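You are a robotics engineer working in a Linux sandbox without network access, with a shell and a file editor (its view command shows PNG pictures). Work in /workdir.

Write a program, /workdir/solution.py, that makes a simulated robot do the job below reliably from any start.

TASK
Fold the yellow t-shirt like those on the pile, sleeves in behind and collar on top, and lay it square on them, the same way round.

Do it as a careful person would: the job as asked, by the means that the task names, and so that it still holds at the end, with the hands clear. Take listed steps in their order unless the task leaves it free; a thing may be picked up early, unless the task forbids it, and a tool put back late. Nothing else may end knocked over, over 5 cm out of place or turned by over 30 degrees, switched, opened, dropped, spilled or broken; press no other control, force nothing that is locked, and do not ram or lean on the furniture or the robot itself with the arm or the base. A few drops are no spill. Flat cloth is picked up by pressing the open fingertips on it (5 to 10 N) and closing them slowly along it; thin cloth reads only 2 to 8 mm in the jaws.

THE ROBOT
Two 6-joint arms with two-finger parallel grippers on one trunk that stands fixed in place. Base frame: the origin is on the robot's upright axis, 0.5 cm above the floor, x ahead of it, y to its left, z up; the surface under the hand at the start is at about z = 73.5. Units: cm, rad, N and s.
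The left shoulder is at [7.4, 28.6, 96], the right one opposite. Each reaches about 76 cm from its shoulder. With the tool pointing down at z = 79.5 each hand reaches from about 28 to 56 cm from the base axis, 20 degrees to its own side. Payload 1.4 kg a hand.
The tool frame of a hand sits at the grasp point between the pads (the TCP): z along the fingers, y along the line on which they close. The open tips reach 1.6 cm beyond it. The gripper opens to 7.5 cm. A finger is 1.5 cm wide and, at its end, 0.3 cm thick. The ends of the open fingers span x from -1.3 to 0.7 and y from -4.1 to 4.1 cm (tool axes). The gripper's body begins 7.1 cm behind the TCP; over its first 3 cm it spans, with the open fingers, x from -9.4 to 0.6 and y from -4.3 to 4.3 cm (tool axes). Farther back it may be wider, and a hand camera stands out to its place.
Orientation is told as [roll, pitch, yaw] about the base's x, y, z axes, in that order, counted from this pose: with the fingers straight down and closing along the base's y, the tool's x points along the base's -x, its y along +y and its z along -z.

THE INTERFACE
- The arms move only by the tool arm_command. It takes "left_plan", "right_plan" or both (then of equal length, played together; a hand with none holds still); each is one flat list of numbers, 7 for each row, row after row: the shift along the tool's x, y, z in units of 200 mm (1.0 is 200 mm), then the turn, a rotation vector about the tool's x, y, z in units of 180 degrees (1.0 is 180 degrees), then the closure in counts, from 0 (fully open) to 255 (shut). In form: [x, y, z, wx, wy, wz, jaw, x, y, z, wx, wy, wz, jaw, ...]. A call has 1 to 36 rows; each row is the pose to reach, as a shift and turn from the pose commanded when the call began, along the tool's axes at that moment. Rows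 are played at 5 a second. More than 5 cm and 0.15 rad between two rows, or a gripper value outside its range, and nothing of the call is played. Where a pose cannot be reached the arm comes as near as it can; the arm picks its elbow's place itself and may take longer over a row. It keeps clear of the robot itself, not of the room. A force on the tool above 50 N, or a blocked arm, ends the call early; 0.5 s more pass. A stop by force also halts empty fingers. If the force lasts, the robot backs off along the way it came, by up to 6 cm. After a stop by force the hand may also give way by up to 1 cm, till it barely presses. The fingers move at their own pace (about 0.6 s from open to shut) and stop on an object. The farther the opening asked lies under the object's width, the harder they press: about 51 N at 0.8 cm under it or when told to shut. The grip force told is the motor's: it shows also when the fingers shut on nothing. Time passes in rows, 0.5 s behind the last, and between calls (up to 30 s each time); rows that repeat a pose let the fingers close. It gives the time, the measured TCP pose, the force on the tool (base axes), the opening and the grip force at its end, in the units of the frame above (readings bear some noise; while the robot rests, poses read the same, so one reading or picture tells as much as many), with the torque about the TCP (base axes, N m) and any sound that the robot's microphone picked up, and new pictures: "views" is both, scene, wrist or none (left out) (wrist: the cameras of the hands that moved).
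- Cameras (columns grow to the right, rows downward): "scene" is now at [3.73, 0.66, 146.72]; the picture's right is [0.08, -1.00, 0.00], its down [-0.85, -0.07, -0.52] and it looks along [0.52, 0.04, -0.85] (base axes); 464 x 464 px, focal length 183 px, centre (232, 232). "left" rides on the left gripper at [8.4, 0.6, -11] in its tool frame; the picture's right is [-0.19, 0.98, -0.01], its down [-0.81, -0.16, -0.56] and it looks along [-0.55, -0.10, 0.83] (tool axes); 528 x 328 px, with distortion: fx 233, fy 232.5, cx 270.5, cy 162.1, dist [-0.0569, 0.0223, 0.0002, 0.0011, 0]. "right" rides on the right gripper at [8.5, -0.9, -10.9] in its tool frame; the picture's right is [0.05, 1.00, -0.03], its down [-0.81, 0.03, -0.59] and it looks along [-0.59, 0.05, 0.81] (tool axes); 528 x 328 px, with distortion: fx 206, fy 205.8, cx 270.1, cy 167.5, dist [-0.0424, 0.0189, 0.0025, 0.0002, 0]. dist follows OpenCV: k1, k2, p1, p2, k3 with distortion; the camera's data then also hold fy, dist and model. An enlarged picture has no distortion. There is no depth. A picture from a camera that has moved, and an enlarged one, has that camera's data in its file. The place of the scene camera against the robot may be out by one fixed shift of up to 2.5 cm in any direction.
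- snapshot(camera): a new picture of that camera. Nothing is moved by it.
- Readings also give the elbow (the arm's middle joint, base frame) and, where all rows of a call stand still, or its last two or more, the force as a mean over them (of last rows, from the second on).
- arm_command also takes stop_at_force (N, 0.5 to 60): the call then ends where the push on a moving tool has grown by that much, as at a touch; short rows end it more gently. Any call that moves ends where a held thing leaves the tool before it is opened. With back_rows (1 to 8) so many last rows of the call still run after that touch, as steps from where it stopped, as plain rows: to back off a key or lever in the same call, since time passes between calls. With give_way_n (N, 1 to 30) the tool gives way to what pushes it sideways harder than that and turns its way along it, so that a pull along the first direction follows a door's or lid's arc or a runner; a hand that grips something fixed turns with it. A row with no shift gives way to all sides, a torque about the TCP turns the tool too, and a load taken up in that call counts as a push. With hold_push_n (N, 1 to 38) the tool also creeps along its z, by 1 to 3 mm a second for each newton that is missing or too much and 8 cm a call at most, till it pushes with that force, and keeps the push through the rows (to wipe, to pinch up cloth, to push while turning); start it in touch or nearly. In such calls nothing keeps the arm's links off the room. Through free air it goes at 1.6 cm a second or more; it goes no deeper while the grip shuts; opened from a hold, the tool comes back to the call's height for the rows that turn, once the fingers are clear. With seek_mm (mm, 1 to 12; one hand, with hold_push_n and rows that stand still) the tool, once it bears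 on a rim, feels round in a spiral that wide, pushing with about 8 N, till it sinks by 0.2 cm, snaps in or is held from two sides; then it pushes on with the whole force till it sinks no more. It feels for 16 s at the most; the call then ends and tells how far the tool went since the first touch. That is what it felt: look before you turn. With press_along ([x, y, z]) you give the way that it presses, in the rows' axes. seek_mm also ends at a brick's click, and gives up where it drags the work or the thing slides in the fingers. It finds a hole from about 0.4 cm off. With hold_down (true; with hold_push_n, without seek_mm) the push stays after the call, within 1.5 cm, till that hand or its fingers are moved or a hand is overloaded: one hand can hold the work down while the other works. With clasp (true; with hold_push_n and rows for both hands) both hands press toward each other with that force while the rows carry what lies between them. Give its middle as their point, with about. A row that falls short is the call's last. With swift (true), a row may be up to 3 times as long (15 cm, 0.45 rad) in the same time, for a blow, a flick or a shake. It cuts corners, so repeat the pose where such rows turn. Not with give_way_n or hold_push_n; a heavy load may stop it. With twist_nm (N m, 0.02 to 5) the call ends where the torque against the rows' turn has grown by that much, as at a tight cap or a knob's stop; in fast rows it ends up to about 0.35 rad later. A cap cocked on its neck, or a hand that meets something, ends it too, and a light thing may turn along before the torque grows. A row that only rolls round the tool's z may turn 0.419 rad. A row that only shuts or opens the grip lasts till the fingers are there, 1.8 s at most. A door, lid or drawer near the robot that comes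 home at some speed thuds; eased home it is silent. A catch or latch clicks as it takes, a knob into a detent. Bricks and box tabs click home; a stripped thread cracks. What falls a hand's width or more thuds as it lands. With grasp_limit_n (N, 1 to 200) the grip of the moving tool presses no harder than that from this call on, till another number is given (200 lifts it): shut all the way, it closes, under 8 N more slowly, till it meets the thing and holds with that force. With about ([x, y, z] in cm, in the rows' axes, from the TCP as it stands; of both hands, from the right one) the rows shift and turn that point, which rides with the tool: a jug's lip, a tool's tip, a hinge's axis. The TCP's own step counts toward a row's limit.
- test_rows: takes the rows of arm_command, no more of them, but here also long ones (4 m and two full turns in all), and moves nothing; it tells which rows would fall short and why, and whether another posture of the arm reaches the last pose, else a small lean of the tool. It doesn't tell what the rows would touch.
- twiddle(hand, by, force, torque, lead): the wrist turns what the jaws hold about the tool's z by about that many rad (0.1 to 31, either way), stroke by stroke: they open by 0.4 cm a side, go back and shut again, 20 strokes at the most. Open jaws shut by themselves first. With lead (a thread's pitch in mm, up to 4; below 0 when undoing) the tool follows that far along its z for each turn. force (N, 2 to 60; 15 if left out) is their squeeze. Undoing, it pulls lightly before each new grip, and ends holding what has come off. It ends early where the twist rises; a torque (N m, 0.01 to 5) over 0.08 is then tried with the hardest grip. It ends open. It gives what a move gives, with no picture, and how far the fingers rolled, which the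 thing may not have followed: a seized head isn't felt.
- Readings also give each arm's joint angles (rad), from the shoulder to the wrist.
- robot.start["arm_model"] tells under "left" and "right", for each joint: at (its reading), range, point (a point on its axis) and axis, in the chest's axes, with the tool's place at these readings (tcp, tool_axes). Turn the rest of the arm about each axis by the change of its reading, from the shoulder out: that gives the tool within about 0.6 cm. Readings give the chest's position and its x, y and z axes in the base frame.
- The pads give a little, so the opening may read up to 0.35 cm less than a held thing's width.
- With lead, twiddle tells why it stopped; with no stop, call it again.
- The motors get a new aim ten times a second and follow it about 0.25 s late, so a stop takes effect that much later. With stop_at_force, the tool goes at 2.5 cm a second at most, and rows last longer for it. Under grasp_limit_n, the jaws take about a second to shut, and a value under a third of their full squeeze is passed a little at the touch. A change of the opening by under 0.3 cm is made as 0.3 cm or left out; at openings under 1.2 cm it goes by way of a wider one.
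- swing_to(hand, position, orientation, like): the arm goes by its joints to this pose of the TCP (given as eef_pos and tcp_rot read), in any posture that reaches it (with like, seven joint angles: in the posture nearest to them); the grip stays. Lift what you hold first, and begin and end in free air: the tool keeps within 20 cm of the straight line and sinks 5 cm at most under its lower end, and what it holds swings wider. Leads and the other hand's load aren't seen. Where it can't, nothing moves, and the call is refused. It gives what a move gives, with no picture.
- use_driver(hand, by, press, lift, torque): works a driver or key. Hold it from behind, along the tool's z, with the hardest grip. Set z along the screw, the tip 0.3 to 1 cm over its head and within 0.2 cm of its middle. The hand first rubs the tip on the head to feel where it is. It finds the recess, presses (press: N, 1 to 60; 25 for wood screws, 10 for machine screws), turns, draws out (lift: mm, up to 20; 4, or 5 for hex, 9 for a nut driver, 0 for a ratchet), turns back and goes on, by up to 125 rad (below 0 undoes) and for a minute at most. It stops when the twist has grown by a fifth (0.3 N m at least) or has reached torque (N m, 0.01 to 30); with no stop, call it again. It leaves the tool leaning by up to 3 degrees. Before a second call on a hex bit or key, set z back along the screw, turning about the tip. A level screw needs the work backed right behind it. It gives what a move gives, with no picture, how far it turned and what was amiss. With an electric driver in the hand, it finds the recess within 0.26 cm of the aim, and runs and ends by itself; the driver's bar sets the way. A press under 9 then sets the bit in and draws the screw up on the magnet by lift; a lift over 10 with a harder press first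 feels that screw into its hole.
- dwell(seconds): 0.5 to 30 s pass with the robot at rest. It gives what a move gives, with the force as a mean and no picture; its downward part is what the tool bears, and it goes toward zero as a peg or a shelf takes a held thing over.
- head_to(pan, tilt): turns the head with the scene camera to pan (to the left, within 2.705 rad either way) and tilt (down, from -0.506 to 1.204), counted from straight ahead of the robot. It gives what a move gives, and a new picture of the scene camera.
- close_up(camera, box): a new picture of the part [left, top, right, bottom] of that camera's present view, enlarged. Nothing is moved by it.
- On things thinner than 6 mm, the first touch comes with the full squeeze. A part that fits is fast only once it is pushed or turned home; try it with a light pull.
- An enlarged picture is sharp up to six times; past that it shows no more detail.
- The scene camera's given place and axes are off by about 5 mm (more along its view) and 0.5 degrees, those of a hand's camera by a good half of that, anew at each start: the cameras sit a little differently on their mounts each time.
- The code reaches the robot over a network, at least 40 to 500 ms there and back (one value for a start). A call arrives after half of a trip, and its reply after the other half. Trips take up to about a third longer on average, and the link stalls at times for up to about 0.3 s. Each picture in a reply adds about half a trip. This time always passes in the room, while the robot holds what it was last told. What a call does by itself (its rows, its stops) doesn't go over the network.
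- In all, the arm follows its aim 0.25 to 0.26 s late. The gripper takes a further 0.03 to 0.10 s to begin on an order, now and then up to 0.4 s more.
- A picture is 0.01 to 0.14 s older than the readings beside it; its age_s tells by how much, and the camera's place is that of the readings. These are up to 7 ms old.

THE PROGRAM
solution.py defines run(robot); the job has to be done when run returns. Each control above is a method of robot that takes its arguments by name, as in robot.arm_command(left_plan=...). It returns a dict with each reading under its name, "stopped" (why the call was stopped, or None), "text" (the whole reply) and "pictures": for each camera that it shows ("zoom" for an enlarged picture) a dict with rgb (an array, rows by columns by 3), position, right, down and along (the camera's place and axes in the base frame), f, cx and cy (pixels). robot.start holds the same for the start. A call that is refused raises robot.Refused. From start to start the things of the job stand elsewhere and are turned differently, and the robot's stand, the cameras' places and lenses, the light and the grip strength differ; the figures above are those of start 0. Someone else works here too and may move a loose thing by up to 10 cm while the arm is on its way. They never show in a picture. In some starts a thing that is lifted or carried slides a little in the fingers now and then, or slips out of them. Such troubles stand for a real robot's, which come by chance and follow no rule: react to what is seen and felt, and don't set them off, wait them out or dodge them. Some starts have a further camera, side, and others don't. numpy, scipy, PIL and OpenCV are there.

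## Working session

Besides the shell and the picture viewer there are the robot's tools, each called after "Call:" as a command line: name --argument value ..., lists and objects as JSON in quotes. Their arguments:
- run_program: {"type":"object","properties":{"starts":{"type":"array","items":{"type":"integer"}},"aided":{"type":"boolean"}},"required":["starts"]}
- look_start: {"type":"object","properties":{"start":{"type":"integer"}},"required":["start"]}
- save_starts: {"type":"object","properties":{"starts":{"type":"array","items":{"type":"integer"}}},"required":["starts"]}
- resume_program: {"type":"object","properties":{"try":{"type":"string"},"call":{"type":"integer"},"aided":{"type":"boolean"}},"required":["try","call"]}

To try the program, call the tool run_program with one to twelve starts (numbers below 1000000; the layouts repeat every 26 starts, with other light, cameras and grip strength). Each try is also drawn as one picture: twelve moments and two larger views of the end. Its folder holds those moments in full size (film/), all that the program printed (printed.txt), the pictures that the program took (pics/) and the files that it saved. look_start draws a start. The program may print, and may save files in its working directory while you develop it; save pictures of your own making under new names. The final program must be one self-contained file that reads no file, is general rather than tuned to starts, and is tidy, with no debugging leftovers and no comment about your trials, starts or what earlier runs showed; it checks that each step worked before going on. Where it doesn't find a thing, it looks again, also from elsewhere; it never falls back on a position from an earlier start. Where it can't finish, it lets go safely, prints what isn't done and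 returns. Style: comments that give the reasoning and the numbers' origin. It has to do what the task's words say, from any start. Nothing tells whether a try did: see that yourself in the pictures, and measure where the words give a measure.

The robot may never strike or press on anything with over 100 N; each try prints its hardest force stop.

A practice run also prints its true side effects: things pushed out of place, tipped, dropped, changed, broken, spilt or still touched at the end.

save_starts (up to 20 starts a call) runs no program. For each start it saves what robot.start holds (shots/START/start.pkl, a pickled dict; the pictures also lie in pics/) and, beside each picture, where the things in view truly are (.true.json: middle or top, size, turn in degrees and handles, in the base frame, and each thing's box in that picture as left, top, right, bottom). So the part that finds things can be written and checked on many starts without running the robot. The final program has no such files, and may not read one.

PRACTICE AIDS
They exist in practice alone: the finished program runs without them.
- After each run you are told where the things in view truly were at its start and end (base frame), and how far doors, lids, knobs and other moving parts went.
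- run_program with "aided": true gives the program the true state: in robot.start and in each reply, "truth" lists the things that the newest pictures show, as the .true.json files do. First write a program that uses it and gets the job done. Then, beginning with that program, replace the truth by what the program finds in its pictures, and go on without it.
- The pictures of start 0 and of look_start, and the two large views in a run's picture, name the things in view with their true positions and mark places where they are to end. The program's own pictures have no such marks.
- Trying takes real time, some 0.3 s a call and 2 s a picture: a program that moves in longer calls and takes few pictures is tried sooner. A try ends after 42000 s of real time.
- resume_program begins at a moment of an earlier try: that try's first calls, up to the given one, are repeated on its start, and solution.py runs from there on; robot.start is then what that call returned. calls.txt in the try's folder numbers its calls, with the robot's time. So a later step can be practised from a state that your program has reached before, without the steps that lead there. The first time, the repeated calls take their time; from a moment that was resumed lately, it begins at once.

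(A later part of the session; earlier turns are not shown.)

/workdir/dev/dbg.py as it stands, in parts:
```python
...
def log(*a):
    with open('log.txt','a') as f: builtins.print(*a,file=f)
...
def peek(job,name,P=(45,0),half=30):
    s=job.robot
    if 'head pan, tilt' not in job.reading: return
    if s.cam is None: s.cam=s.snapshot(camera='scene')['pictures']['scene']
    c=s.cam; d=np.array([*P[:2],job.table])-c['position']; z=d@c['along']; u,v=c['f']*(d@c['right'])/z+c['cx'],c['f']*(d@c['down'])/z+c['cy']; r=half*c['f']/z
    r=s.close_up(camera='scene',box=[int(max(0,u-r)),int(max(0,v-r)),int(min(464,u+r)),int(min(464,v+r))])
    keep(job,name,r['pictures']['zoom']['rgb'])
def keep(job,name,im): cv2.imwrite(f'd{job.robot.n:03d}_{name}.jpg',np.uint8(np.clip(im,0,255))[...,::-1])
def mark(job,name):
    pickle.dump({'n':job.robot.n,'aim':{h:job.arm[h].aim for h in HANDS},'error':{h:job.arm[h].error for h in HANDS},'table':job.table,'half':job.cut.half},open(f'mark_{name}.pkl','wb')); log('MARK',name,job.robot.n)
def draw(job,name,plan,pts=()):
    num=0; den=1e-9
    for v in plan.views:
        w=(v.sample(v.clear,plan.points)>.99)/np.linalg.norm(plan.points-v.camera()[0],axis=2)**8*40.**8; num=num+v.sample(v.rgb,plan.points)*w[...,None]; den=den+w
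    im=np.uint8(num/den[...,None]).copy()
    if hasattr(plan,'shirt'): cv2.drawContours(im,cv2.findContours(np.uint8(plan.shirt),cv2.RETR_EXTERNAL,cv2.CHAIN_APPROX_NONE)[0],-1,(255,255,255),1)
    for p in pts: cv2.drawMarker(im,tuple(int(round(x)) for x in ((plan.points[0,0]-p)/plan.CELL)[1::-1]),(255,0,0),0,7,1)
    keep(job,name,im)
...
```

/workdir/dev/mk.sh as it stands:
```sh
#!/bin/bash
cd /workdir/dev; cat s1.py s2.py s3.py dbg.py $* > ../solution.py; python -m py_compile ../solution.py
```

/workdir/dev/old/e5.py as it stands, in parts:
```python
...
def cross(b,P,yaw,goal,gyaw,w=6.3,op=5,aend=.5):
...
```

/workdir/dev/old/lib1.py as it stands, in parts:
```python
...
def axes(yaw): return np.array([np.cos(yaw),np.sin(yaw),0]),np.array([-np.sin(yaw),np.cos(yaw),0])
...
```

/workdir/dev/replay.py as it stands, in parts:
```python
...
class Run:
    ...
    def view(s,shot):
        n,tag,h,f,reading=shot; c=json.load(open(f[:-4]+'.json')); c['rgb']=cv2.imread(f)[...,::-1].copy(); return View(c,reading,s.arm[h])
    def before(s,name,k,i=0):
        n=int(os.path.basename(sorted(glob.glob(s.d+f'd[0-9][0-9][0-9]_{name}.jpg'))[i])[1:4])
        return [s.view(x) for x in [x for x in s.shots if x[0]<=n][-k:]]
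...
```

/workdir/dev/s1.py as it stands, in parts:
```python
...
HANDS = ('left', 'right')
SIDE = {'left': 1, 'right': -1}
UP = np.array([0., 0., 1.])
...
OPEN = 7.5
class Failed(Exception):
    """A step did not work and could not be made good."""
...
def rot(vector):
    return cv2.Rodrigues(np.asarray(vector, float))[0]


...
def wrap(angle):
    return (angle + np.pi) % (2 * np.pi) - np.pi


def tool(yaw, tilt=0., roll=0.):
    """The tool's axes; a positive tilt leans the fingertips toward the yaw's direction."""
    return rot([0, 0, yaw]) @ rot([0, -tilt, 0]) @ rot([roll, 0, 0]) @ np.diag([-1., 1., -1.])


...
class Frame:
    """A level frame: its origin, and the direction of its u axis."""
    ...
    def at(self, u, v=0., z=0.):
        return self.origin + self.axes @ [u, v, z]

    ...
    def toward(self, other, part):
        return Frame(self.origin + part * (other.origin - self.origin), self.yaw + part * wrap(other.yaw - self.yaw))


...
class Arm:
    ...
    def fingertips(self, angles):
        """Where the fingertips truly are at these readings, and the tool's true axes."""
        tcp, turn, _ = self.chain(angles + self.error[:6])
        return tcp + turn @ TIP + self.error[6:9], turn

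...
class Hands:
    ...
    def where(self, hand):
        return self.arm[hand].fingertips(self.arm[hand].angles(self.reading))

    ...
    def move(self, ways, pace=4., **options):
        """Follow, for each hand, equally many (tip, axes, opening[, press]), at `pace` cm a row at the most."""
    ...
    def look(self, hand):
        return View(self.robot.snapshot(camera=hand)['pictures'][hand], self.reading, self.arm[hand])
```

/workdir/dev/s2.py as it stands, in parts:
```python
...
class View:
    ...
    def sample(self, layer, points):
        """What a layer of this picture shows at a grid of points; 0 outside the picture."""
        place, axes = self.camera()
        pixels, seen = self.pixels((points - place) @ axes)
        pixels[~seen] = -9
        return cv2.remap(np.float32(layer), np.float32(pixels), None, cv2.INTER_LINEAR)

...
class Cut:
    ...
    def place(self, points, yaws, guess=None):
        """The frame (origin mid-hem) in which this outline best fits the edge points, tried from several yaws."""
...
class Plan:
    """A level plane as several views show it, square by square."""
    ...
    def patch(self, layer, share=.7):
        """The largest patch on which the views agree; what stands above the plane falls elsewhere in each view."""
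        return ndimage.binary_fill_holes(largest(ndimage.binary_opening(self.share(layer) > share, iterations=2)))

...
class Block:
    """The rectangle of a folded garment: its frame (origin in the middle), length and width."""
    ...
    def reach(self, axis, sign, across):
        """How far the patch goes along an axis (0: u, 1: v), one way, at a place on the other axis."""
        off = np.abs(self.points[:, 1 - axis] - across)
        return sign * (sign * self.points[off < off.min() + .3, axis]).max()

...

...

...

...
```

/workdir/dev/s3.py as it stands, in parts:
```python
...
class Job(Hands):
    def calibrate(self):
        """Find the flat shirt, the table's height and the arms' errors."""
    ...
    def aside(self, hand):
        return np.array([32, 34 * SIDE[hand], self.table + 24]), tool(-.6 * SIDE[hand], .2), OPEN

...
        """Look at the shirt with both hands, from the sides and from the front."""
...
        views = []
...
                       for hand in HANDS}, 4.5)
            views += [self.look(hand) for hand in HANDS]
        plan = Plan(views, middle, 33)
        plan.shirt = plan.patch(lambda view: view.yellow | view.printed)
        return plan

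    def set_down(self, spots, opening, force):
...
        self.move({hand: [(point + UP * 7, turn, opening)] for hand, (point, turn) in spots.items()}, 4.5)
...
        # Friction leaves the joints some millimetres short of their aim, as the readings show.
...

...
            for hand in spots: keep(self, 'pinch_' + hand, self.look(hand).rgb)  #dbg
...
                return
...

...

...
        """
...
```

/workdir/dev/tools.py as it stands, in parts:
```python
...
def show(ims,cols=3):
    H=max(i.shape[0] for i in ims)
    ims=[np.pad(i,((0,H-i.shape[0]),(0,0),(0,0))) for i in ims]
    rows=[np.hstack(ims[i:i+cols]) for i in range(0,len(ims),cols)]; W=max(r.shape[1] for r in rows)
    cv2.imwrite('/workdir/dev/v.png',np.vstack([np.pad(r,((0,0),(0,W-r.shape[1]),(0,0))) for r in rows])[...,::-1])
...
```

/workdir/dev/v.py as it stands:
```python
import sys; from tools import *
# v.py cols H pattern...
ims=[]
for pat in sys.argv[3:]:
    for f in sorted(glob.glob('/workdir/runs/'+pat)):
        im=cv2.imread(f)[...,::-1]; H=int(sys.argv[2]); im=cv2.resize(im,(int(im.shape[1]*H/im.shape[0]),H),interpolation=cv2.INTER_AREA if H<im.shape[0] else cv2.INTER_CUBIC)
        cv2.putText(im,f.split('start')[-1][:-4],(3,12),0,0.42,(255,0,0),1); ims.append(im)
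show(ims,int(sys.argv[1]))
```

```bash
cd /workdir/dev; cp s3.py old/s3_013.py; python - <<'EOF'
s=open('s3.py').read()
head=s[:s.index('    def survey(')]
body='''    def survey(self, middle, height=.4):
        """Look at the shirt with both hands, from the sides and from the front."""
        middle = np.array([*middle[:2], self.table + height])
        views = []
        for x, y, yaw, tilt in ((middle[0], 20, -1.57, 0), (max(middle[0] - 12, 28), 13, -.3, .1)):
            self.move({hand: [(np.array([x, middle[1] + y * SIDE[hand], middle[2] + 22]), tool(yaw * SIDE[hand], tilt), OPEN)]
                       for hand in HANDS}, 4.5)
            views += [self.look(hand) for hand in HANDS]
        plan = Plan(views, middle, 33)
        plan.shirt = plan.patch(lambda view: view.yellow | view.printed)
        return plan

    def set_down(self, spots, opening, force):
        """Press the open fingertips on each hand's spot (point, axes); returns the spots at the height felt."""
        self.move({hand: [(point + UP * 7, turn, opening)] for hand, (point, turn) in spots.items()}, 4.5)
        self.move({hand: [(point + UP * 2.5, turn, opening)] for hand, (point, turn) in spots.items()}, 1.8)
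        # Friction leaves the joints some millimetres short of their aim, as the readings show.
        spots = {hand: (point + (point - self.where(hand)[0]) * [.6, .6, 0], turn) for hand, (point, turn) in spots.items()}
        self.move({hand: [(*spot, opening), (*spot, opening, max(force, 5))] for hand, spot in spots.items()}, 1)
        return {hand: (np.r_[point[:2], self.where(hand)[0][2]], turn) for hand, (point, turn) in spots.items()}

    def pinch(self, spots, outward, opening=4.5, force=8., least=.28):
        """One finger holds the cloth down on its spot while the other gathers it in from `outward`."""
        for attempt in range(3):
            down = self.set_down({hand: (point + outward * opening / 2, turn) for hand, (point, turn) in spots.items()}, opening, force)
            self.move({hand: [(point + outward * (gap - opening) / 2, turn, gap, force) for gap in (*np.arange(opening, 1.2, -.6), 0)]
                       for hand, (point, turn) in down.items()})
            for hand in spots: keep(self, 'pinch_' + hand, self.look(hand).rgb)  #dbg
            spots = {hand: spot for hand, spot in spots.items() if self.gap(hand) < (least if attempt < 2 else .1)}
            if not spots:
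                return
            log('RETRY pinch', list(spots))  #dbg
            self.move({hand: [(self.arm[hand].wish[0] + UP * z, turn, opening) for z in (.5, 3)] for hand, (_, turn) in spots.items()}, 1)
            opening, force = opening + .8, force + 2
        raise Failed('the fingers do not catch the cloth')

    def slide(self, start, goal, holds, force=4.):
        """Slide what lies in one frame to another under the open fingertips.

        holds: hand -> (place in the frame, the tool's yaw half way, its tilt at first and at last).
        """
        swing = wrap(goal.yaw - start.yaw)

        def pose(hand, part):
            place, yaw, *tilts = holds[hand]
            return start.toward(goal, part).at(*place), tool(yaw + swing * (part - .5), np.interp(part, (0, 1), tilts))

        down = self.set_down({hand: pose(hand, 0) for hand in holds}, OPEN, force)
        ways = {hand: [(np.r_[point[:2], down[hand][0][2]], turn, OPEN, force)
                       for point, turn in (pose(hand, part) for part in np.linspace(0, 1, 17))] for hand in holds}
        self.move(ways, 2.5)
        for hand in holds: keep(self, 'slid_' + hand, self.look(hand).rgb)  #dbg
        self.move({hand: [(way[-1][0] + UP * z, way[-1][1], OPEN) for z in (2, 9)] for hand, way in ways.items()})

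    def find_pile(self, middle=None):
        self.move({'left': [self.aside('left')]}, 4.5)
        if middle is None:
            views = []
            for x, y, yaw in ((36, -28, -1.3), (32, -42, -.2)):
                self.move({'right': [(np.array([x, y, self.table + 26]), tool(yaw, .2), OPEN)]}, 4.5)
                views.append(self.look('right'))
            plan = Plan(views, np.array([40, -40, self.table + 3]), 35)
            middle = plan.points[plan.patch(lambda view: view.teal, .4)].mean(0)
        plan = self.circle(middle, 3)
        draw(self, 'pile', plan); mark(self, 'pile')  #dbg
        pile = folded(plan, plan.patch(lambda view: view.teal))
        log('PILE', pile.frame.origin, np.degrees(pile.frame.yaw), pile.length, pile.width)  #dbg
        return pile

    def circle(self, middle, height):
        middle = np.array([*middle[:2], self.table + height])
        views = []
        for yaw in self.bearing('right', middle) + np.array([-1.6, 0, 1.6]):
            self.move({'right': [(Frame(middle, yaw).at(-4, 0, 22 - height), tool(yaw, -.1), OPEN)]}, 4.5)
            views.append(self.look('right'))
        return Plan(views, middle, 18)

    def bearing(self, hand, point):
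        x, y, _ = point - self.arm[hand].points[0]
        return np.arctan2(y, x)

    def turn_over(self, shirt):
        middle = Frame(shirt.at(20), shirt.yaw)
        goal = Frame([46, 2, middle.origin[2]], np.radians(80))
        self.slide(middle, goal, {'left': ((10, 10), -.3, .3, .1), 'right': ((-12, -6), .4, 0, .2)}, 5)
        plan = self.survey(goal.origin)
        shirt = self.cut.place(plan.edge(plan.shirt)[::3], [goal.yaw])
        w = 10.7
        U = {'left': 33, 'right': 2.5}
        spots = {'left': (shirt.at(U['left'], w), tool(shirt.yaw - np.pi, .2)), 'right': (shirt.at(U['right'], w), tool(shirt.yaw, .2))}
        draw(self, 'turned', plan, [s[0] for s in spots.values()]); mark(self, 'turned')  #dbg
        self.pinch(spots, 0 * UP, 5)
        lay = Frame([62, -17, self.table], np.pi / 2)

        def path(way, pace=2.2):
            self.move({hand: [(lay.at(U[hand], back, z), rot(lay.u * -lean) @ tool(lay.yaw - np.pi * (hand == 'left'), .2), gap)
                              for back, z, lean, gap in way] for hand in HANDS}, pace)
        self.move({hand: [(p + UP * 3, R, 0)] for hand, (p, R) in spots.items()}, 2)
        path([(22, 15, .2, 0), (22, 26, .5, 0), (26, 39, .75, 0), (35, 39, .75, 0)], 3)
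        self.robot.dwell(seconds=1)
        path([(31, 35, .7, 0), (26, 32, .6, 0), (21, 28, .6, 0), (15, 21, .5, 0), (8, 11, .4, 0), (3, 4.5, .4, 0), (0, 1.5, .4, 0)])
        path([(0, 1.7, .4, 3), (-1, 4, .4, 3.5), (-1, 10, .4, 4)])
        plan = self.survey([47, 2])
        edge = plan.edge(plan.shirt)
        edge = edge[lay.local(edge)[:, 1] > 4]
        return plan, self.cut.place(edge[::3], [lay.yaw], Frame(lay.at(0, w, .3), lay.yaw))

    def fold_over(self, spots, ends, height, sweep=4.5):
        """Carry the pinched edge in an arc to its end, let it go, and stroke what the jaws had gathered flat."""
        ways, after = {}, {}
        for hand, (point, turn) in spots.items():
            span = ends[hand] - point
            ahead = span * [1, 1, 0] / np.linalg.norm(span[:2])
            ways[hand] = [(point + span * (1 - np.cos(a)) / 2 + UP * height[hand] * np.sin(a), rot(np.cross(ahead, UP) * .1 * a) @ turn, 0)
                          for a in np.linspace(0, np.pi, 11)[1:]]
            after[hand] = [(ends[hand] + ahead * d + UP * z, ways[hand][-1][1], 2.5) for d, z in ((1, .3), (sweep, .6), (sweep, 8))]
        self.move({h: w[:6] for h, w in ways.items()}, 2)
        keep(self, 'mid_left', self.look('left').rgb)  #dbg
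        self.move({h: w[6:] for h, w in ways.items()}, 2)
        for hand in spots: keep(self, 'over_' + hand, self.look(hand).rgb)  #dbg
        self.move(after, 2)

    def fold_side(self, plan, shirt):
        local = shirt.local(plan.points[plan.shirt])
        sleeve = local[local[:, 0] > 24]
        out = sleeve @ [.3, 1, 0]
        tip = sleeve[out > out.max() - 1.5].mean(0)
        hem = local[np.abs(local[:, 0] - 2.5) < .5][:, 1].max()
        uv = {'left': (tip[0] - .5, tip[1] - 2.5), 'right': (2.5, hem - 2.8)}
        spots = {hand: (shirt.at(*uv[hand]), tool(shirt.yaw - np.pi * (hand == 'left'), .2)) for hand in HANDS}
        draw(self, 'laid', plan, [s[0] for s in spots.values()] + [shirt.at(*c) for c in self.cut.corners]); mark(self, 'laid')  #dbg
        log('FAR', np.array([local[np.abs(local[:, 0] - u) < .5][:, 1].min() for u in (3, 18, 34)]), 'tip', tip, 'hem', hem)  #dbg
        self.pinch(spots, shirt.v, 4.2)
        ends = {hand: shirt.at(u, 2 * 8.4 + 1.4 - v, 1.5) for hand, (u, v) in uv.items()}
        self.fold_over(spots, ends, {hand: .55 * (v - 8.4) for hand, (u, v) in uv.items()})
        plan = self.survey([50, 2], 1); peek(self, 'stripz', (52, 2), 24)
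        draw(self, 'strip', plan); mark(self, 'strip')  #dbg
        return Block(plan, plan.shirt, shirt.yaw)

    def fold_across(self, strip):
        log('STRIP', strip.length, strip.width)
        goal = Frame([44.5, 0, strip.frame.origin[2]], np.pi + .12)
        self.slide(strip.frame, goal, {'left': ((9, -2), .05, .3, -.4), 'right': ((-10, 2), .3, .2, .45)})
        plan = self.survey(goal.origin, 1)
        strip = Block(plan, plan.shirt, np.pi)
        f = strip.frame
        log('STRIP', strip.length, strip.width, f.origin, np.degrees(f.yaw))
        spots, ends = {}, {}
        for hand in HANDS:
            s = -SIDE[hand]
            v = strip.reach(1, s, strip.length / 2 - 4) - s * 1.6
            spots[hand] = f.at(strip.reach(0, 1, v) - 2.8, v, -.3), tool(f.yaw + SIDE[hand] * np.pi / 2, .45)
            ends[hand] = f.at(strip.reach(0, -1, v) + 3.2, v, 2.5)
        draw(self, 'strip2', plan, [s[0] for s in spots.values()]); mark(self, 'strip2')  #dbg
        self.pinch(spots, f.u, 4.5)
        self.fold_over(spots, ends, dict.fromkeys(HANDS, [6, 11][VAR % 2]))
        plan = self.survey(f.at(-8), 1.5); peek(self, 'bundlez', f.at(-10), 16)
        draw(self, 'bundle', plan); mark(self, 'bundle')  #dbg
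        return Block(plan, plan.shirt, f.yaw - np.pi)

    def shift_pile(self, start, goal, force, top=0):
        goal = Frame(goal.origin, start.yaw + 1.15 * wrap(goal.yaw - start.yaw))
        self.slide(start, goal, {'right': ((0, 0, top), self.bearing('right', start.toward(goal, .5).origin), 0, 0)}, force)

    def carry(self, bundle):
        f = bundle.frame
        log('BUNDLE', bundle.length, bundle.width, f.origin, np.degrees(f.yaw))
        home = self.find_pile().frame
        dock = Frame([33.5, f.origin[1] - 3, home.origin[2]], .1)
        self.shift_pile(home, dock, 5)
        pile = self.find_pile(dock.origin)
        g = pile.frame
        spots, V = {}, {}
        for hand in HANDS:
            s = SIDE[hand]
            V[hand] = v = bundle.reach(1, s, 3 - bundle.length / 2) - s * 1.8
            spots[hand] = f.at(bundle.reach(0, -1, v) + 2.8, v, -.5), tool(f.yaw - s * np.pi / 2, .45)
        self.pinch(spots, -f.u, 4.5)
        end = 2.8 - bundle.length / 2
        high = [3, 6][VAR // 2 % 2]
        self.move({hand: [(p + UP * (2 + high), R, 0)] for hand, (p, R) in spots.items()}, 2)
        for part in ([(4, high, 0)], [(end + 3, high * .5 + 1.5, 0), (end, 1.8, 0)], [(end - 1, 2, 2.5), (end - 2, 3, 4), (end - 2, 10, 4)]):
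            keep(self, 'carry_left', self.look('left').rgb)  #dbg
            self.move({hand: [(g.at(u, V[hand], z), tool(g.yaw - SIDE[hand] * np.pi / 2, .45), gap) for u, z, gap in part] for hand in HANDS}, 2)
        plan = self.survey(g.origin, 5); peek(self, 'placedz', g.at(2), 16)
        draw(self, 'placed', plan, [g.at(a * 9.4, b * 8.7, 2) for a in (-1, 1) for b in (-1, 1)]); mark(self, 'placed')  #dbg
        bundle = Block(plan, plan.shirt, 0); log('PLACED', bundle.length, bundle.width, g.local(bundle.frame.origin), np.degrees(bundle.frame.yaw - g.yaw))
        self.move({'left': [self.aside('left')]}, 4.5)
        self.shift_pile(g, home, 5, 1.5)
        plan = self.circle(home.origin, 5); draw(self, 'end', plan)
        self.move({'right': [self.aside('right')]}, 4.5)

    def work(self):
        shirt = self.calibrate()
        self.carry(self.fold_across(self.fold_side(*self.turn_over(shirt))))
'''
open('s3.py','w').write(head+body)
s=open('s2.py').read().rstrip('\n')+'''


def folded(plan, patch):
    """The block of a folded shirt, with u toward the side on which the dark arcs of its collar's seams show."""
    block = min((Block(plan, patch, yaw) for yaw in (0, .8)), key=lambda block: np.ptp(block.points[:, :2], axis=0).prod())
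    angle, radius = np.meshgrid(np.linspace(-1, 1, 40), np.arange(2, 8, .1))

    def seams(quarter):
        frame = Frame(block.frame.at(0, 0, .7), block.frame.yaw + quarter * np.pi / 2)  # the top bulges over the rim
        half = (block.length, block.width)[quarter % 2] / 2
        arcs = frame.origin + np.dstack([half - radius * np.cos(angle), radius * np.sin(angle), 0 * angle]) @ frame.axes.T
        shades = np.array([[view.sample(view.shade, arcs + frame.v * v) for v in (-.5, 0, .5)] for view in plan.views])
        dips = ndimage.gaussian_filter1d(shades, 6, axis=2) - ndimage.gaussian_filter1d(shades, 1.5, axis=2)
        return np.median(dips, axis=3).max((1, 2)).sum()

    return Block(plan, patch, wrap(block.frame.yaw + max(range(4), key=seams) * np.pi / 2))


'''
open('s2.py','w').write(s)
EOF
./mk.sh
```

```text
(no output)
```

Call:
run_program --starts '[0,1,2,3,4,5,6,7]'

```text
start 0: the program ran to its end; ended at 149 s after 93 calls; force stops 0; side effects: none; picture: runs/016_start0/film.png
truly, at the start (base frame, cm): yellow t-shirt middle [49.4, -4.1, 73.7], its own corners (two of the hem, then the upper outer ends) [[29.2, 11.4, 73.6], [28.6, -18.7, 73.7], [59.1, -27.3, 73.8], [60.0, 18.7, 73.8]], the middle of its top edge [67.4, -4.4, 73.6], 100% lying open; folded teal t-shirt middle [29.6, -41.2, 76.4]; folded pink t-shirt middle [29.0, -40.7, 74.4]
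truly, at the end (base frame, cm): yellow t-shirt middle [60.4, 2.8, 74.7], its own corners (two of the hem, then the upper outer ends) [[60.7, -17.3, 76.2], [57.7, -16.1, 76.3], [68.8, 9.9, 74.6], [57.2, 12.9, 76.1]], the middle of its top edge [58.1, 20.3, 73.7], 39% lying open; soap flakes packet middle [83.7, 17.7, 84.5], turned -134.0 degrees; starch packet middle [86.5, 39.3, 82.5], turned -130.0 degrees; folded teal t-shirt middle [29.6, -41.2, 76.4]; folded pink t-shirt middle [29.0, -40.7, 74.4]
EXC Failed('a move ended early: a pose was out of reach')

start 1: the program ran to its end; ended at 174 s after 101 calls; force stops 0; side effects: none; picture: runs/016_start1/film.png
truly, at the start (base frame, cm): yellow t-shirt middle [45.6, -3.5, 73.3], its own corners (two of the hem, then the upper outer ends) [[27.1, 13.9, 73.3], [23.5, -16.0, 73.3], [52.9, -27.6, 73.4], [58.4, 18.1, 73.4]], the middle of its top edge [63.5, -5.7, 73.3], 100% lying open; folded teal t-shirt middle [36.0, -47.8, 76.0]; folded pink t-shirt middle [35.7, -47.0, 74.0]
truly, at the end (base frame, cm): yellow t-shirt middle [44.9, -1.3, 74.1], its own corners (two of the hem, then the upper outer ends) [[63.9, 3.2, 74.9], [65.1, -3.2, 74.7], [39.8, 5.1, 76.2], [34.8, -5.7, 75.8]], the middle of its top edge [28.2, -5.3, 73.2], 41% lying open; folded pink t-shirt middle [35.7, -47.0, 74.0]; folded teal t-shirt middle [36.0, -47.8, 76.0]
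EXC Failed('a move ended early: a pose was out of reach')

start 2: the program ran to its end; ended at 166 s after 108 calls; force stops 0; side effects: none; picture: runs/016_start2/film.png
truly, at the start (base frame, cm): yellow t-shirt middle [47.0, -2.8, 74.0], its own corners (two of the hem, then the upper outer ends) [[29.4, 15.5, 73.9], [24.3, -14.2, 74.0], [53.1, -27.2, 74.0], [60.8, 18.2, 74.0]], the middle of its top edge [64.8, -5.8, 73.9], 100% lying open; folded teal t-shirt middle [36.2, -37.6, 76.7]; folded pink t-shirt middle [36.0, -36.8, 74.7]
truly, at the end (base frame, cm): yellow t-shirt middle [43.7, -0.4, 74.7], its own corners (two of the hem, then the upper outer ends) [[62.8, 4.7, 75.1], [63.0, -1.1, 75.5], [37.3, 6.8, 75.6], [34.3, -5.9, 76.1]], the middle of its top edge [26.8, -5.1, 73.9], 42% lying open; folded pink t-shirt middle [36.0, -36.8, 74.7]; folded teal t-shirt middle [36.2, -37.6, 76.7]
EXC Failed('a move ended early: a pose was out of reach')

start 3: the program ran to its end; ended at 245 s after 190 calls; force stops 0; side effects: tee pile was pushed out of place; picture: runs/016_start3/film.png
truly, at the start (base frame, cm): yellow t-shirt middle [46.9, 0.1, 74.3], its own corners (two of the hem, then the upper outer ends) [[25.7, 14.1, 74.2], [27.3, -16.0, 74.3], [58.2, -22.3, 74.4], [55.8, 23.6, 74.4]], the middle of its top edge [64.9, 1.1, 74.2], 100% lying open; table bell middle [30.4, 43.4, 79.0], turned 31.0 degrees; folded teal t-shirt middle [33.7, -35.5, 77.0]; folded pink t-shirt middle [33.0, -36.0, 75.0]
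truly, at the end (base frame, cm): yellow t-shirt middle [34.8, -22.3, 76.7], its own corners (two of the hem, then the upper outer ends) [[36.8, -10.4, 78.7], [41.2, -13.9, 75.4], [32.2, -19.4, 77.0], [40.3, -26.3, 76.2]], the middle of its top edge [39.9, -19.8, 75.2], 26% lying open; table bell middle [30.4, 43.4, 79.0], turned 31.0 degrees; folded teal t-shirt middle [31.6, -8.1, 76.8]; folded pink t-shirt middle [31.8, -6.2, 74.8]

start 4: the program ran to its end; ended at 260 s after 177 calls; force stops 0; side effects: tee pile was pushed out of place; picture: runs/016_start4/film.png
truly, at the start (base frame, cm): yellow t-shirt middle [48.4, 12.2, 74.0], its own corners (two of the hem, then the upper outer ends) [[27.3, 26.4, 74.0], [28.6, -3.7, 74.0], [59.5, -10.3, 74.1], [57.5, 35.7, 74.1]], the middle of its top edge [66.4, 13.0, 73.9], 100% lying open; descaler canister middle [40.7, 55.7, 79.8], turned -74.0 degrees; folded teal t-shirt middle [40.4, -29.0, 76.7]; folded pink t-shirt middle [39.5, -29.1, 74.7]
truly, at the end (base frame, cm): yellow t-shirt middle [35.5, -20.5, 75.4], its own corners (two of the hem, then the upper outer ends) [[40.0, -13.0, 74.5], [43.6, -18.4, 74.9], [32.5, -16.5, 75.2], [40.7, -23.6, 74.8]], the middle of its top edge [45.0, -19.3, 75.7], 23% lying open; descaler canister middle [40.7, 55.7, 79.8], turned -74.0 degrees; folded teal t-shirt middle [21.4, -4.3, 76.1]; folded pink t-shirt middle [22.1, -3.8, 74.2]

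start 5: the program ran to its end; ended at 174 s after 103 calls; force stops 0; side effects: apple tee is still touched; picture: runs/016_start5/film.png
truly, at the start (base frame, cm): yellow t-shirt middle [43.2, 2.6, 74.0], its own corners (two of the hem, then the upper outer ends) [[24.4, 19.8, 74.0], [21.2, -10.1, 74.0], [50.7, -21.4, 74.1], [55.7, 24.4, 74.1]], the middle of its top edge [61.1, 0.6, 74.0], 100% lying open; folded teal t-shirt middle [33.1, -34.7, 76.7]; folded pink t-shirt middle [32.5, -34.2, 74.7]; table bell middle [32.7, 43.9, 78.7], turned -160.0 degrees
truly, at the end (base frame, cm): yellow t-shirt middle [43.9, -1.6, 74.8], its own corners (two of the hem, then the upper outer ends) [[63.3, -0.2, 75.4], [63.3, -5.4, 74.8], [36.7, 3.6, 76.1], [34.6, -4.6, 76.3]], the middle of its top edge [27.0, -5.1, 74.0], 38% lying open; folded pink t-shirt middle [32.5, -34.2, 74.7]; folded teal t-shirt middle [33.1, -34.7, 76.7]; table bell middle [32.7, 43.9, 78.7], turned -160.0 degrees
EXC Failed('a move ended early: a pose was out of reach')

start 6: the program ran to its end; ended at 145 s after 113 calls; force stops 0; side effects: none; picture: runs/016_start6/film.png
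truly, at the start (base frame, cm): yellow t-shirt middle [40.0, 2.7, 75.0], its own corners (two of the hem, then the upper outer ends) [[17.9, 15.2, 75.0], [21.5, -14.7, 75.0], [52.8, -19.0, 75.1], [47.3, 26.7, 75.1]], the middle of its top edge [57.9, 4.8, 74.9], 100% lying open; folded teal t-shirt middle [33.0, -38.6, 77.7]; folded pink t-shirt middle [32.4, -38.1, 75.7]
truly, at the end (base frame, cm): yellow t-shirt middle [45.6, 1.6, 75.6], its own corners (two of the hem, then the upper outer ends) [[64.7, 3.4, 75.5], [65.5, -1.9, 76.1], [39.5, 7.5, 77.1], [34.0, -2.8, 75.4]], the middle of its top edge [28.6, 0.5, 75.3], 42% lying open; folded pink t-shirt middle [32.4, -38.1, 75.7]; folded teal t-shirt middle [33.0, -38.6, 77.7]
EXC Failed('a move ended early: a pose was out of reach')

start 7: the program ran to its end; ended at 158 s after 107 calls; force stops 0; side effects: none; picture: runs/016_start7/film.png
truly, at the start (base frame, cm): yellow t-shirt middle [44.9, 2.2, 74.8], its own corners (two of the hem, then the upper outer ends) [[20.3, 8.4, 74.8], [31.6, -19.5, 74.8], [63.0, -15.4, 74.9], [45.7, 27.3, 74.9]], the middle of its top edge [61.7, 8.9, 74.7], 100% lying open; folded teal t-shirt middle [44.0, -40.1, 77.5]; folded pink t-shirt middle [43.3, -40.6, 75.5]
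truly, at the end (base frame, cm): yellow t-shirt middle [43.9, 0.3, 75.6], its own corners (two of the hem, then the upper outer ends) [[62.7, 4.0, 76.0], [63.2, -0.6, 76.1], [37.3, 7.2, 75.7], [34.1, -4.9, 76.9]], the middle of its top edge [27.2, -2.8, 74.7], 40% lying open; folded teal t-shirt middle [44.0, -40.1, 77.5]; folded pink t-shirt middle [43.3, -40.6, 75.5]
EXC Failed('a move ended early: a pose was out of reach')
```

```bash
cd /workdir/dev; for k in 0 1 2 3 4 5 6 7; do echo == $k; grep -hE '^(FAR|STRIP|RETRY|BUNDLE|PILE|PLACED)' ../runs/016_start$k/log.txt | sed -E 's/([0-9]\.[0-9])[0-9]+/\1/g' | tr '\n' ';'; echo; grep -h 'out of reach,' ../runs/016_start$k/log.txt | sed -E 's/ F\[[^]]*\]//g; s/approached as far as the arm can//' | cut -c1-330; done; python v.py 8 220 '016_start?/d*_turned.jpg' '016_start?/d*_laid.jpg' '016_start?/d*_strip.jpg' '016_start?/d*_strip2.jpg'
```

```text
== 0
FAR [-5.1 -4.4 -2.8] tip [29.7 22.4  0.1] hem 15.2;RETRY pinch ['right'];RETRY pinch ['right'];
93 fold_side/survey [865s t=148.5]  |l [59.7 15.5 14.8] lean16 lev14 o5.04 |r [ 53.4 -16.6  15.3] lean10 lev-8 o4.98 ["left hand out of reach, : row 3 (row 3: the arm can't take that pose from this posture; short by 0.9 cm and 0.035 rad)"]
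== 1
FAR [-7.  -4.9 -2.1] tip [28.2 21.3  0.1] hem 14.8;STRIP 37.4 13.3;STRIP 37.4 13.1 [46.5 -0.5 73.9] 184.2;
101 pinch/set_down [797s t=173.9]  |l [28.7  4.4  9.1] lean20 lev-1 o4.76 |r [29.1 -8.9  9. ] lean19 lev3 o4.73 ['right hand out of reach, : row 10 (row 10: the arm would meet the other arm; short by 0.5 cm and 0.035 rad)']
== 2
FAR [-7.  -5.2 -2.7] tip [28.1 22.1  0.1] hem 15.0;RETRY pinch ['left', 'right'];STRIP 37.1 13.4;STRIP 37.3 12.8 [46.2 -0.8 74. ] 183.8;
108 pinch/set_down [935s t=166.3]  |l [28.5  3.3  7.8] lean23 lev-0 o4.43 |r [27.8 -7.6  7.8] lean22 lev1 o4.5 ['right hand out of reach, : row 11 (row 11: the arm would meet the other arm; short by 0.4 cm and 0.035 rad)']
== 3
FAR [-6.9 -5.7 -3.3] tip [28.7 22.1  0.1] hem 14.9;RETRY pinch ['left', 'right'];RETRY pinch ['left'];STRIP 36.9 13.8;STRIP 37.6 13.9 [46.3 -0.  74.3] 177.8;BUNDLE 18.5 15.0 [56.8 -0.7 74.8] 2.4;PILE [ 33.8 -36.4  76.3] 79.7 18.1 16.7;PILE [33.2 -5.6 76.3] -3.2 17.8 15.9;PLACED 11.8 15.6 [ 3.4 -0.4  2. ] -1.0;
== 4
FAR [-6.8 -5.1 -4.3] tip [28.5 21.7  0.1] hem 14.6;STRIP 36.6 14.0;STRIP 37.5 13.7 [45.9  0.4 74.1] 182.0;BUNDLE 18.1 14.6 [56.9  0.7 74.6] 2.6;PILE [ 40.3 -29.9  76.1] 46.0 18.1 16.3;PILE [33.8 -4.4 76.1] -1.1 18.0 15.7;PLACED 13.6 11.5 [1.1 0.2 2. ] -0.6;
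== 5
FAR [-6.6 -3.3 -1.8] tip [28.6 20.3  0.1] hem 14.4;STRIP 35.8 12.9;STRIP 36.7 11.8 [46.8 -1.5 74. ] 179.3;
103 pinch/set_down [853s t=174.1]  |l [29.3  3.   2.4] lean24 lev-1 o4.44 |r [27.9 -7.6  2.2] lean22 lev2 o4.52 ['right hand out of reach, : row 1 (row 1: the arm would meet the other arm; short by 0.6 cm and 0.0 rad)']
== 6
FAR [-6.4 -4.8 -2.8] tip [28.1 21.6  0.1] hem 14.6;RETRY pinch ['left'];RETRY pinch ['left'];STRIP 37.5 13.5;STRIP 37.5 13.0 [46.1  1.2 74.8] 178.1;
113 pinch/set_down [852s t=145.5]  |l [28.1  8.   8.3] lean23 lev-1 o4.48 |r [28.  -2.6  7.9] lean25 lev-0 o4.51 ['left hand out of reach, : row 10 (row 10: the arm would meet the other arm; short by 0.7 cm and 0.052 rad)']
== 7
FAR [-7.1 -5.  -3.4] tip [27.8 21.6  0.1] hem 14.9;RETRY pinch ['right'];STRIP 37.3 12.3;STRIP 37.0 12.4 [45.8  0.4 74.7] 182.6;
107 pinch/set_down [871s t=157.8]  |l [29.1  5.3  9.6] lean23 lev0 o4.77 |r [28.2 -7.7  9.9] lean19 lev2 o4.79 ['right hand out of reach, : row 10 (row 10: the arm would meet the other arm; short by 1.3 cm and 0.087 rad)']
```

View /workdir/dev/v.png

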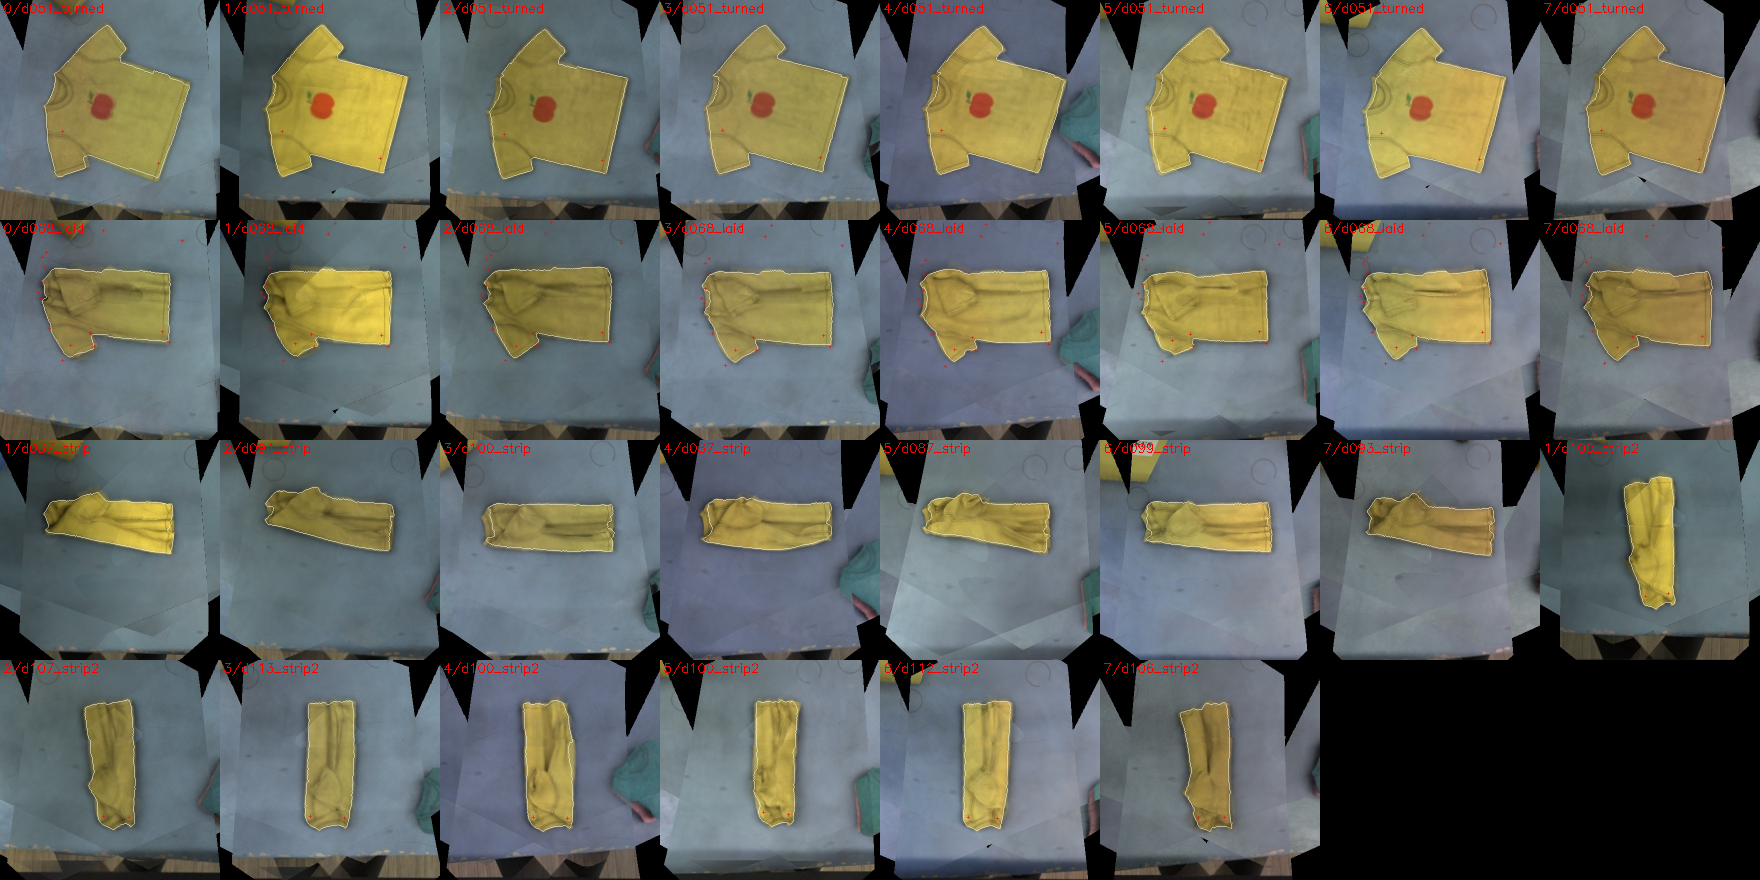

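```bash
cd /workdir/dev; cat > t.py <<'EOF'
from replay import *
ims=[]
for k in (1,3):
    r=Run(f'016_start{k}'); v=r.before('laid',4); ims+=[v[0].rgb,v[1].rgb,v[2].rgb]
show([cv2.resize(i,(528,int(528*i.shape[0]/i.shape[1]))) for i in ims],3)
EOF
python t.py; cp v.png v2.png; python v.py 4 250 '016_start3/d1[12]*_mid_left.jpg' '016_start3/d1[12]*_over_*.jpg' '016_start3/d*_bundlez.jpg' '016_start3/d*carry_left.jpg'  '016_start3/d*_placedz.jpg' '016_start4/d1[01]*_mid_left.jpg' '016_start4/d1[01]*_over_*.jpg' '016_start4/d*_bundlez.jpg' '016_start4/d*carry_left.jpg'  '016_start4/d*_placedz.jpg'; grep -E '^(5[2-9]|6[0-3]) ' ../runs/016_start1/log.txt | cut -c1-170
```

```text
52 pinch/set_down [144s t=82.8]  |l [39.6 16.2  7.9] lean11 lev0 F[-1.   0.2  0.6] o4.95 |r [ 31.8 -12.9   7.7] lean12 lev-0 F[-0.3  0.4  0.2] o5.0 
53 pinch/set_down [145s t=84.3]  |l [39.6 16.2  3.5] lean11 lev0 F[0.  0.  1.4] o4.95 |r [ 31.8 -13.    3.4] lean12 lev-1 F[1.2 0.6 1.3] o5.0 
54 pinch/set_down [151s t=86.0]  |l [39.2 16.5  0.5] lean11 lev-0 F[-0.2 -1.2  5.4] o4.95 |r [ 31.3 -13.2   0.4] lean11 lev0 F[-1.1  0.6  9.3] o5.0 
55 turn_over/pinch [253s t=93.6]  |l [39.2 16.5  0.5] lean11 lev-0 F[-1.4 -1.5  8.2] o0.48 |r [ 31.3 -13.2   0.4] lean11 lev0 F[-0.1 -0.5  8.4] o0.44 
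58 work/turn_over [287s t=96.2]  |l [39.  16.4  2.9] lean12 lev-1 F[-1.8 -0.7 -1. ] o0.46 |r [ 31.5 -13.1   3. ] lean11 lev0 F[ 2.1  0.5 -1.5] o0.44 
59 turn_over/path [339s t=100.8]  |l [27.2 15.7 39.1] lean44 lev39 F[ 1.5 -1.5 -0.1] o0.44 |r [ 27.  -14.1  39.1] lean44 lev-39 F[0.2 1.4 1.6] o0.42 
61 turn_over/path [433s t=109.0]  |l [62.  15.8  2. ] lean26 lev23 F[-4.5  0.8  1.5] o0.44 |r [ 62.  -14.3   2. ] lean26 lev-23 F[-5.6 -1.3  1. ] o0.42 
62 turn_over/path [453s t=111.1]  |l [62.6 15.9  8.7] lean24 lev21 F[-3.1  0.1 -0.4] o4.05 |r [ 62.8 -14.6   8.9] lean25 lev-21 F[-2.9 -0.4 -0.9] o3.83 
63 turn_over/survey [454s t=113.1]  |l [47.4 21.8 22.2] lean2 lev1 F[ 2.4 -0.6 -0.3] o7.5 |r [ 46.9 -18.2  21.6] lean0 lev0 F[ 0.4  1.2 -0.8] o7.5 
```

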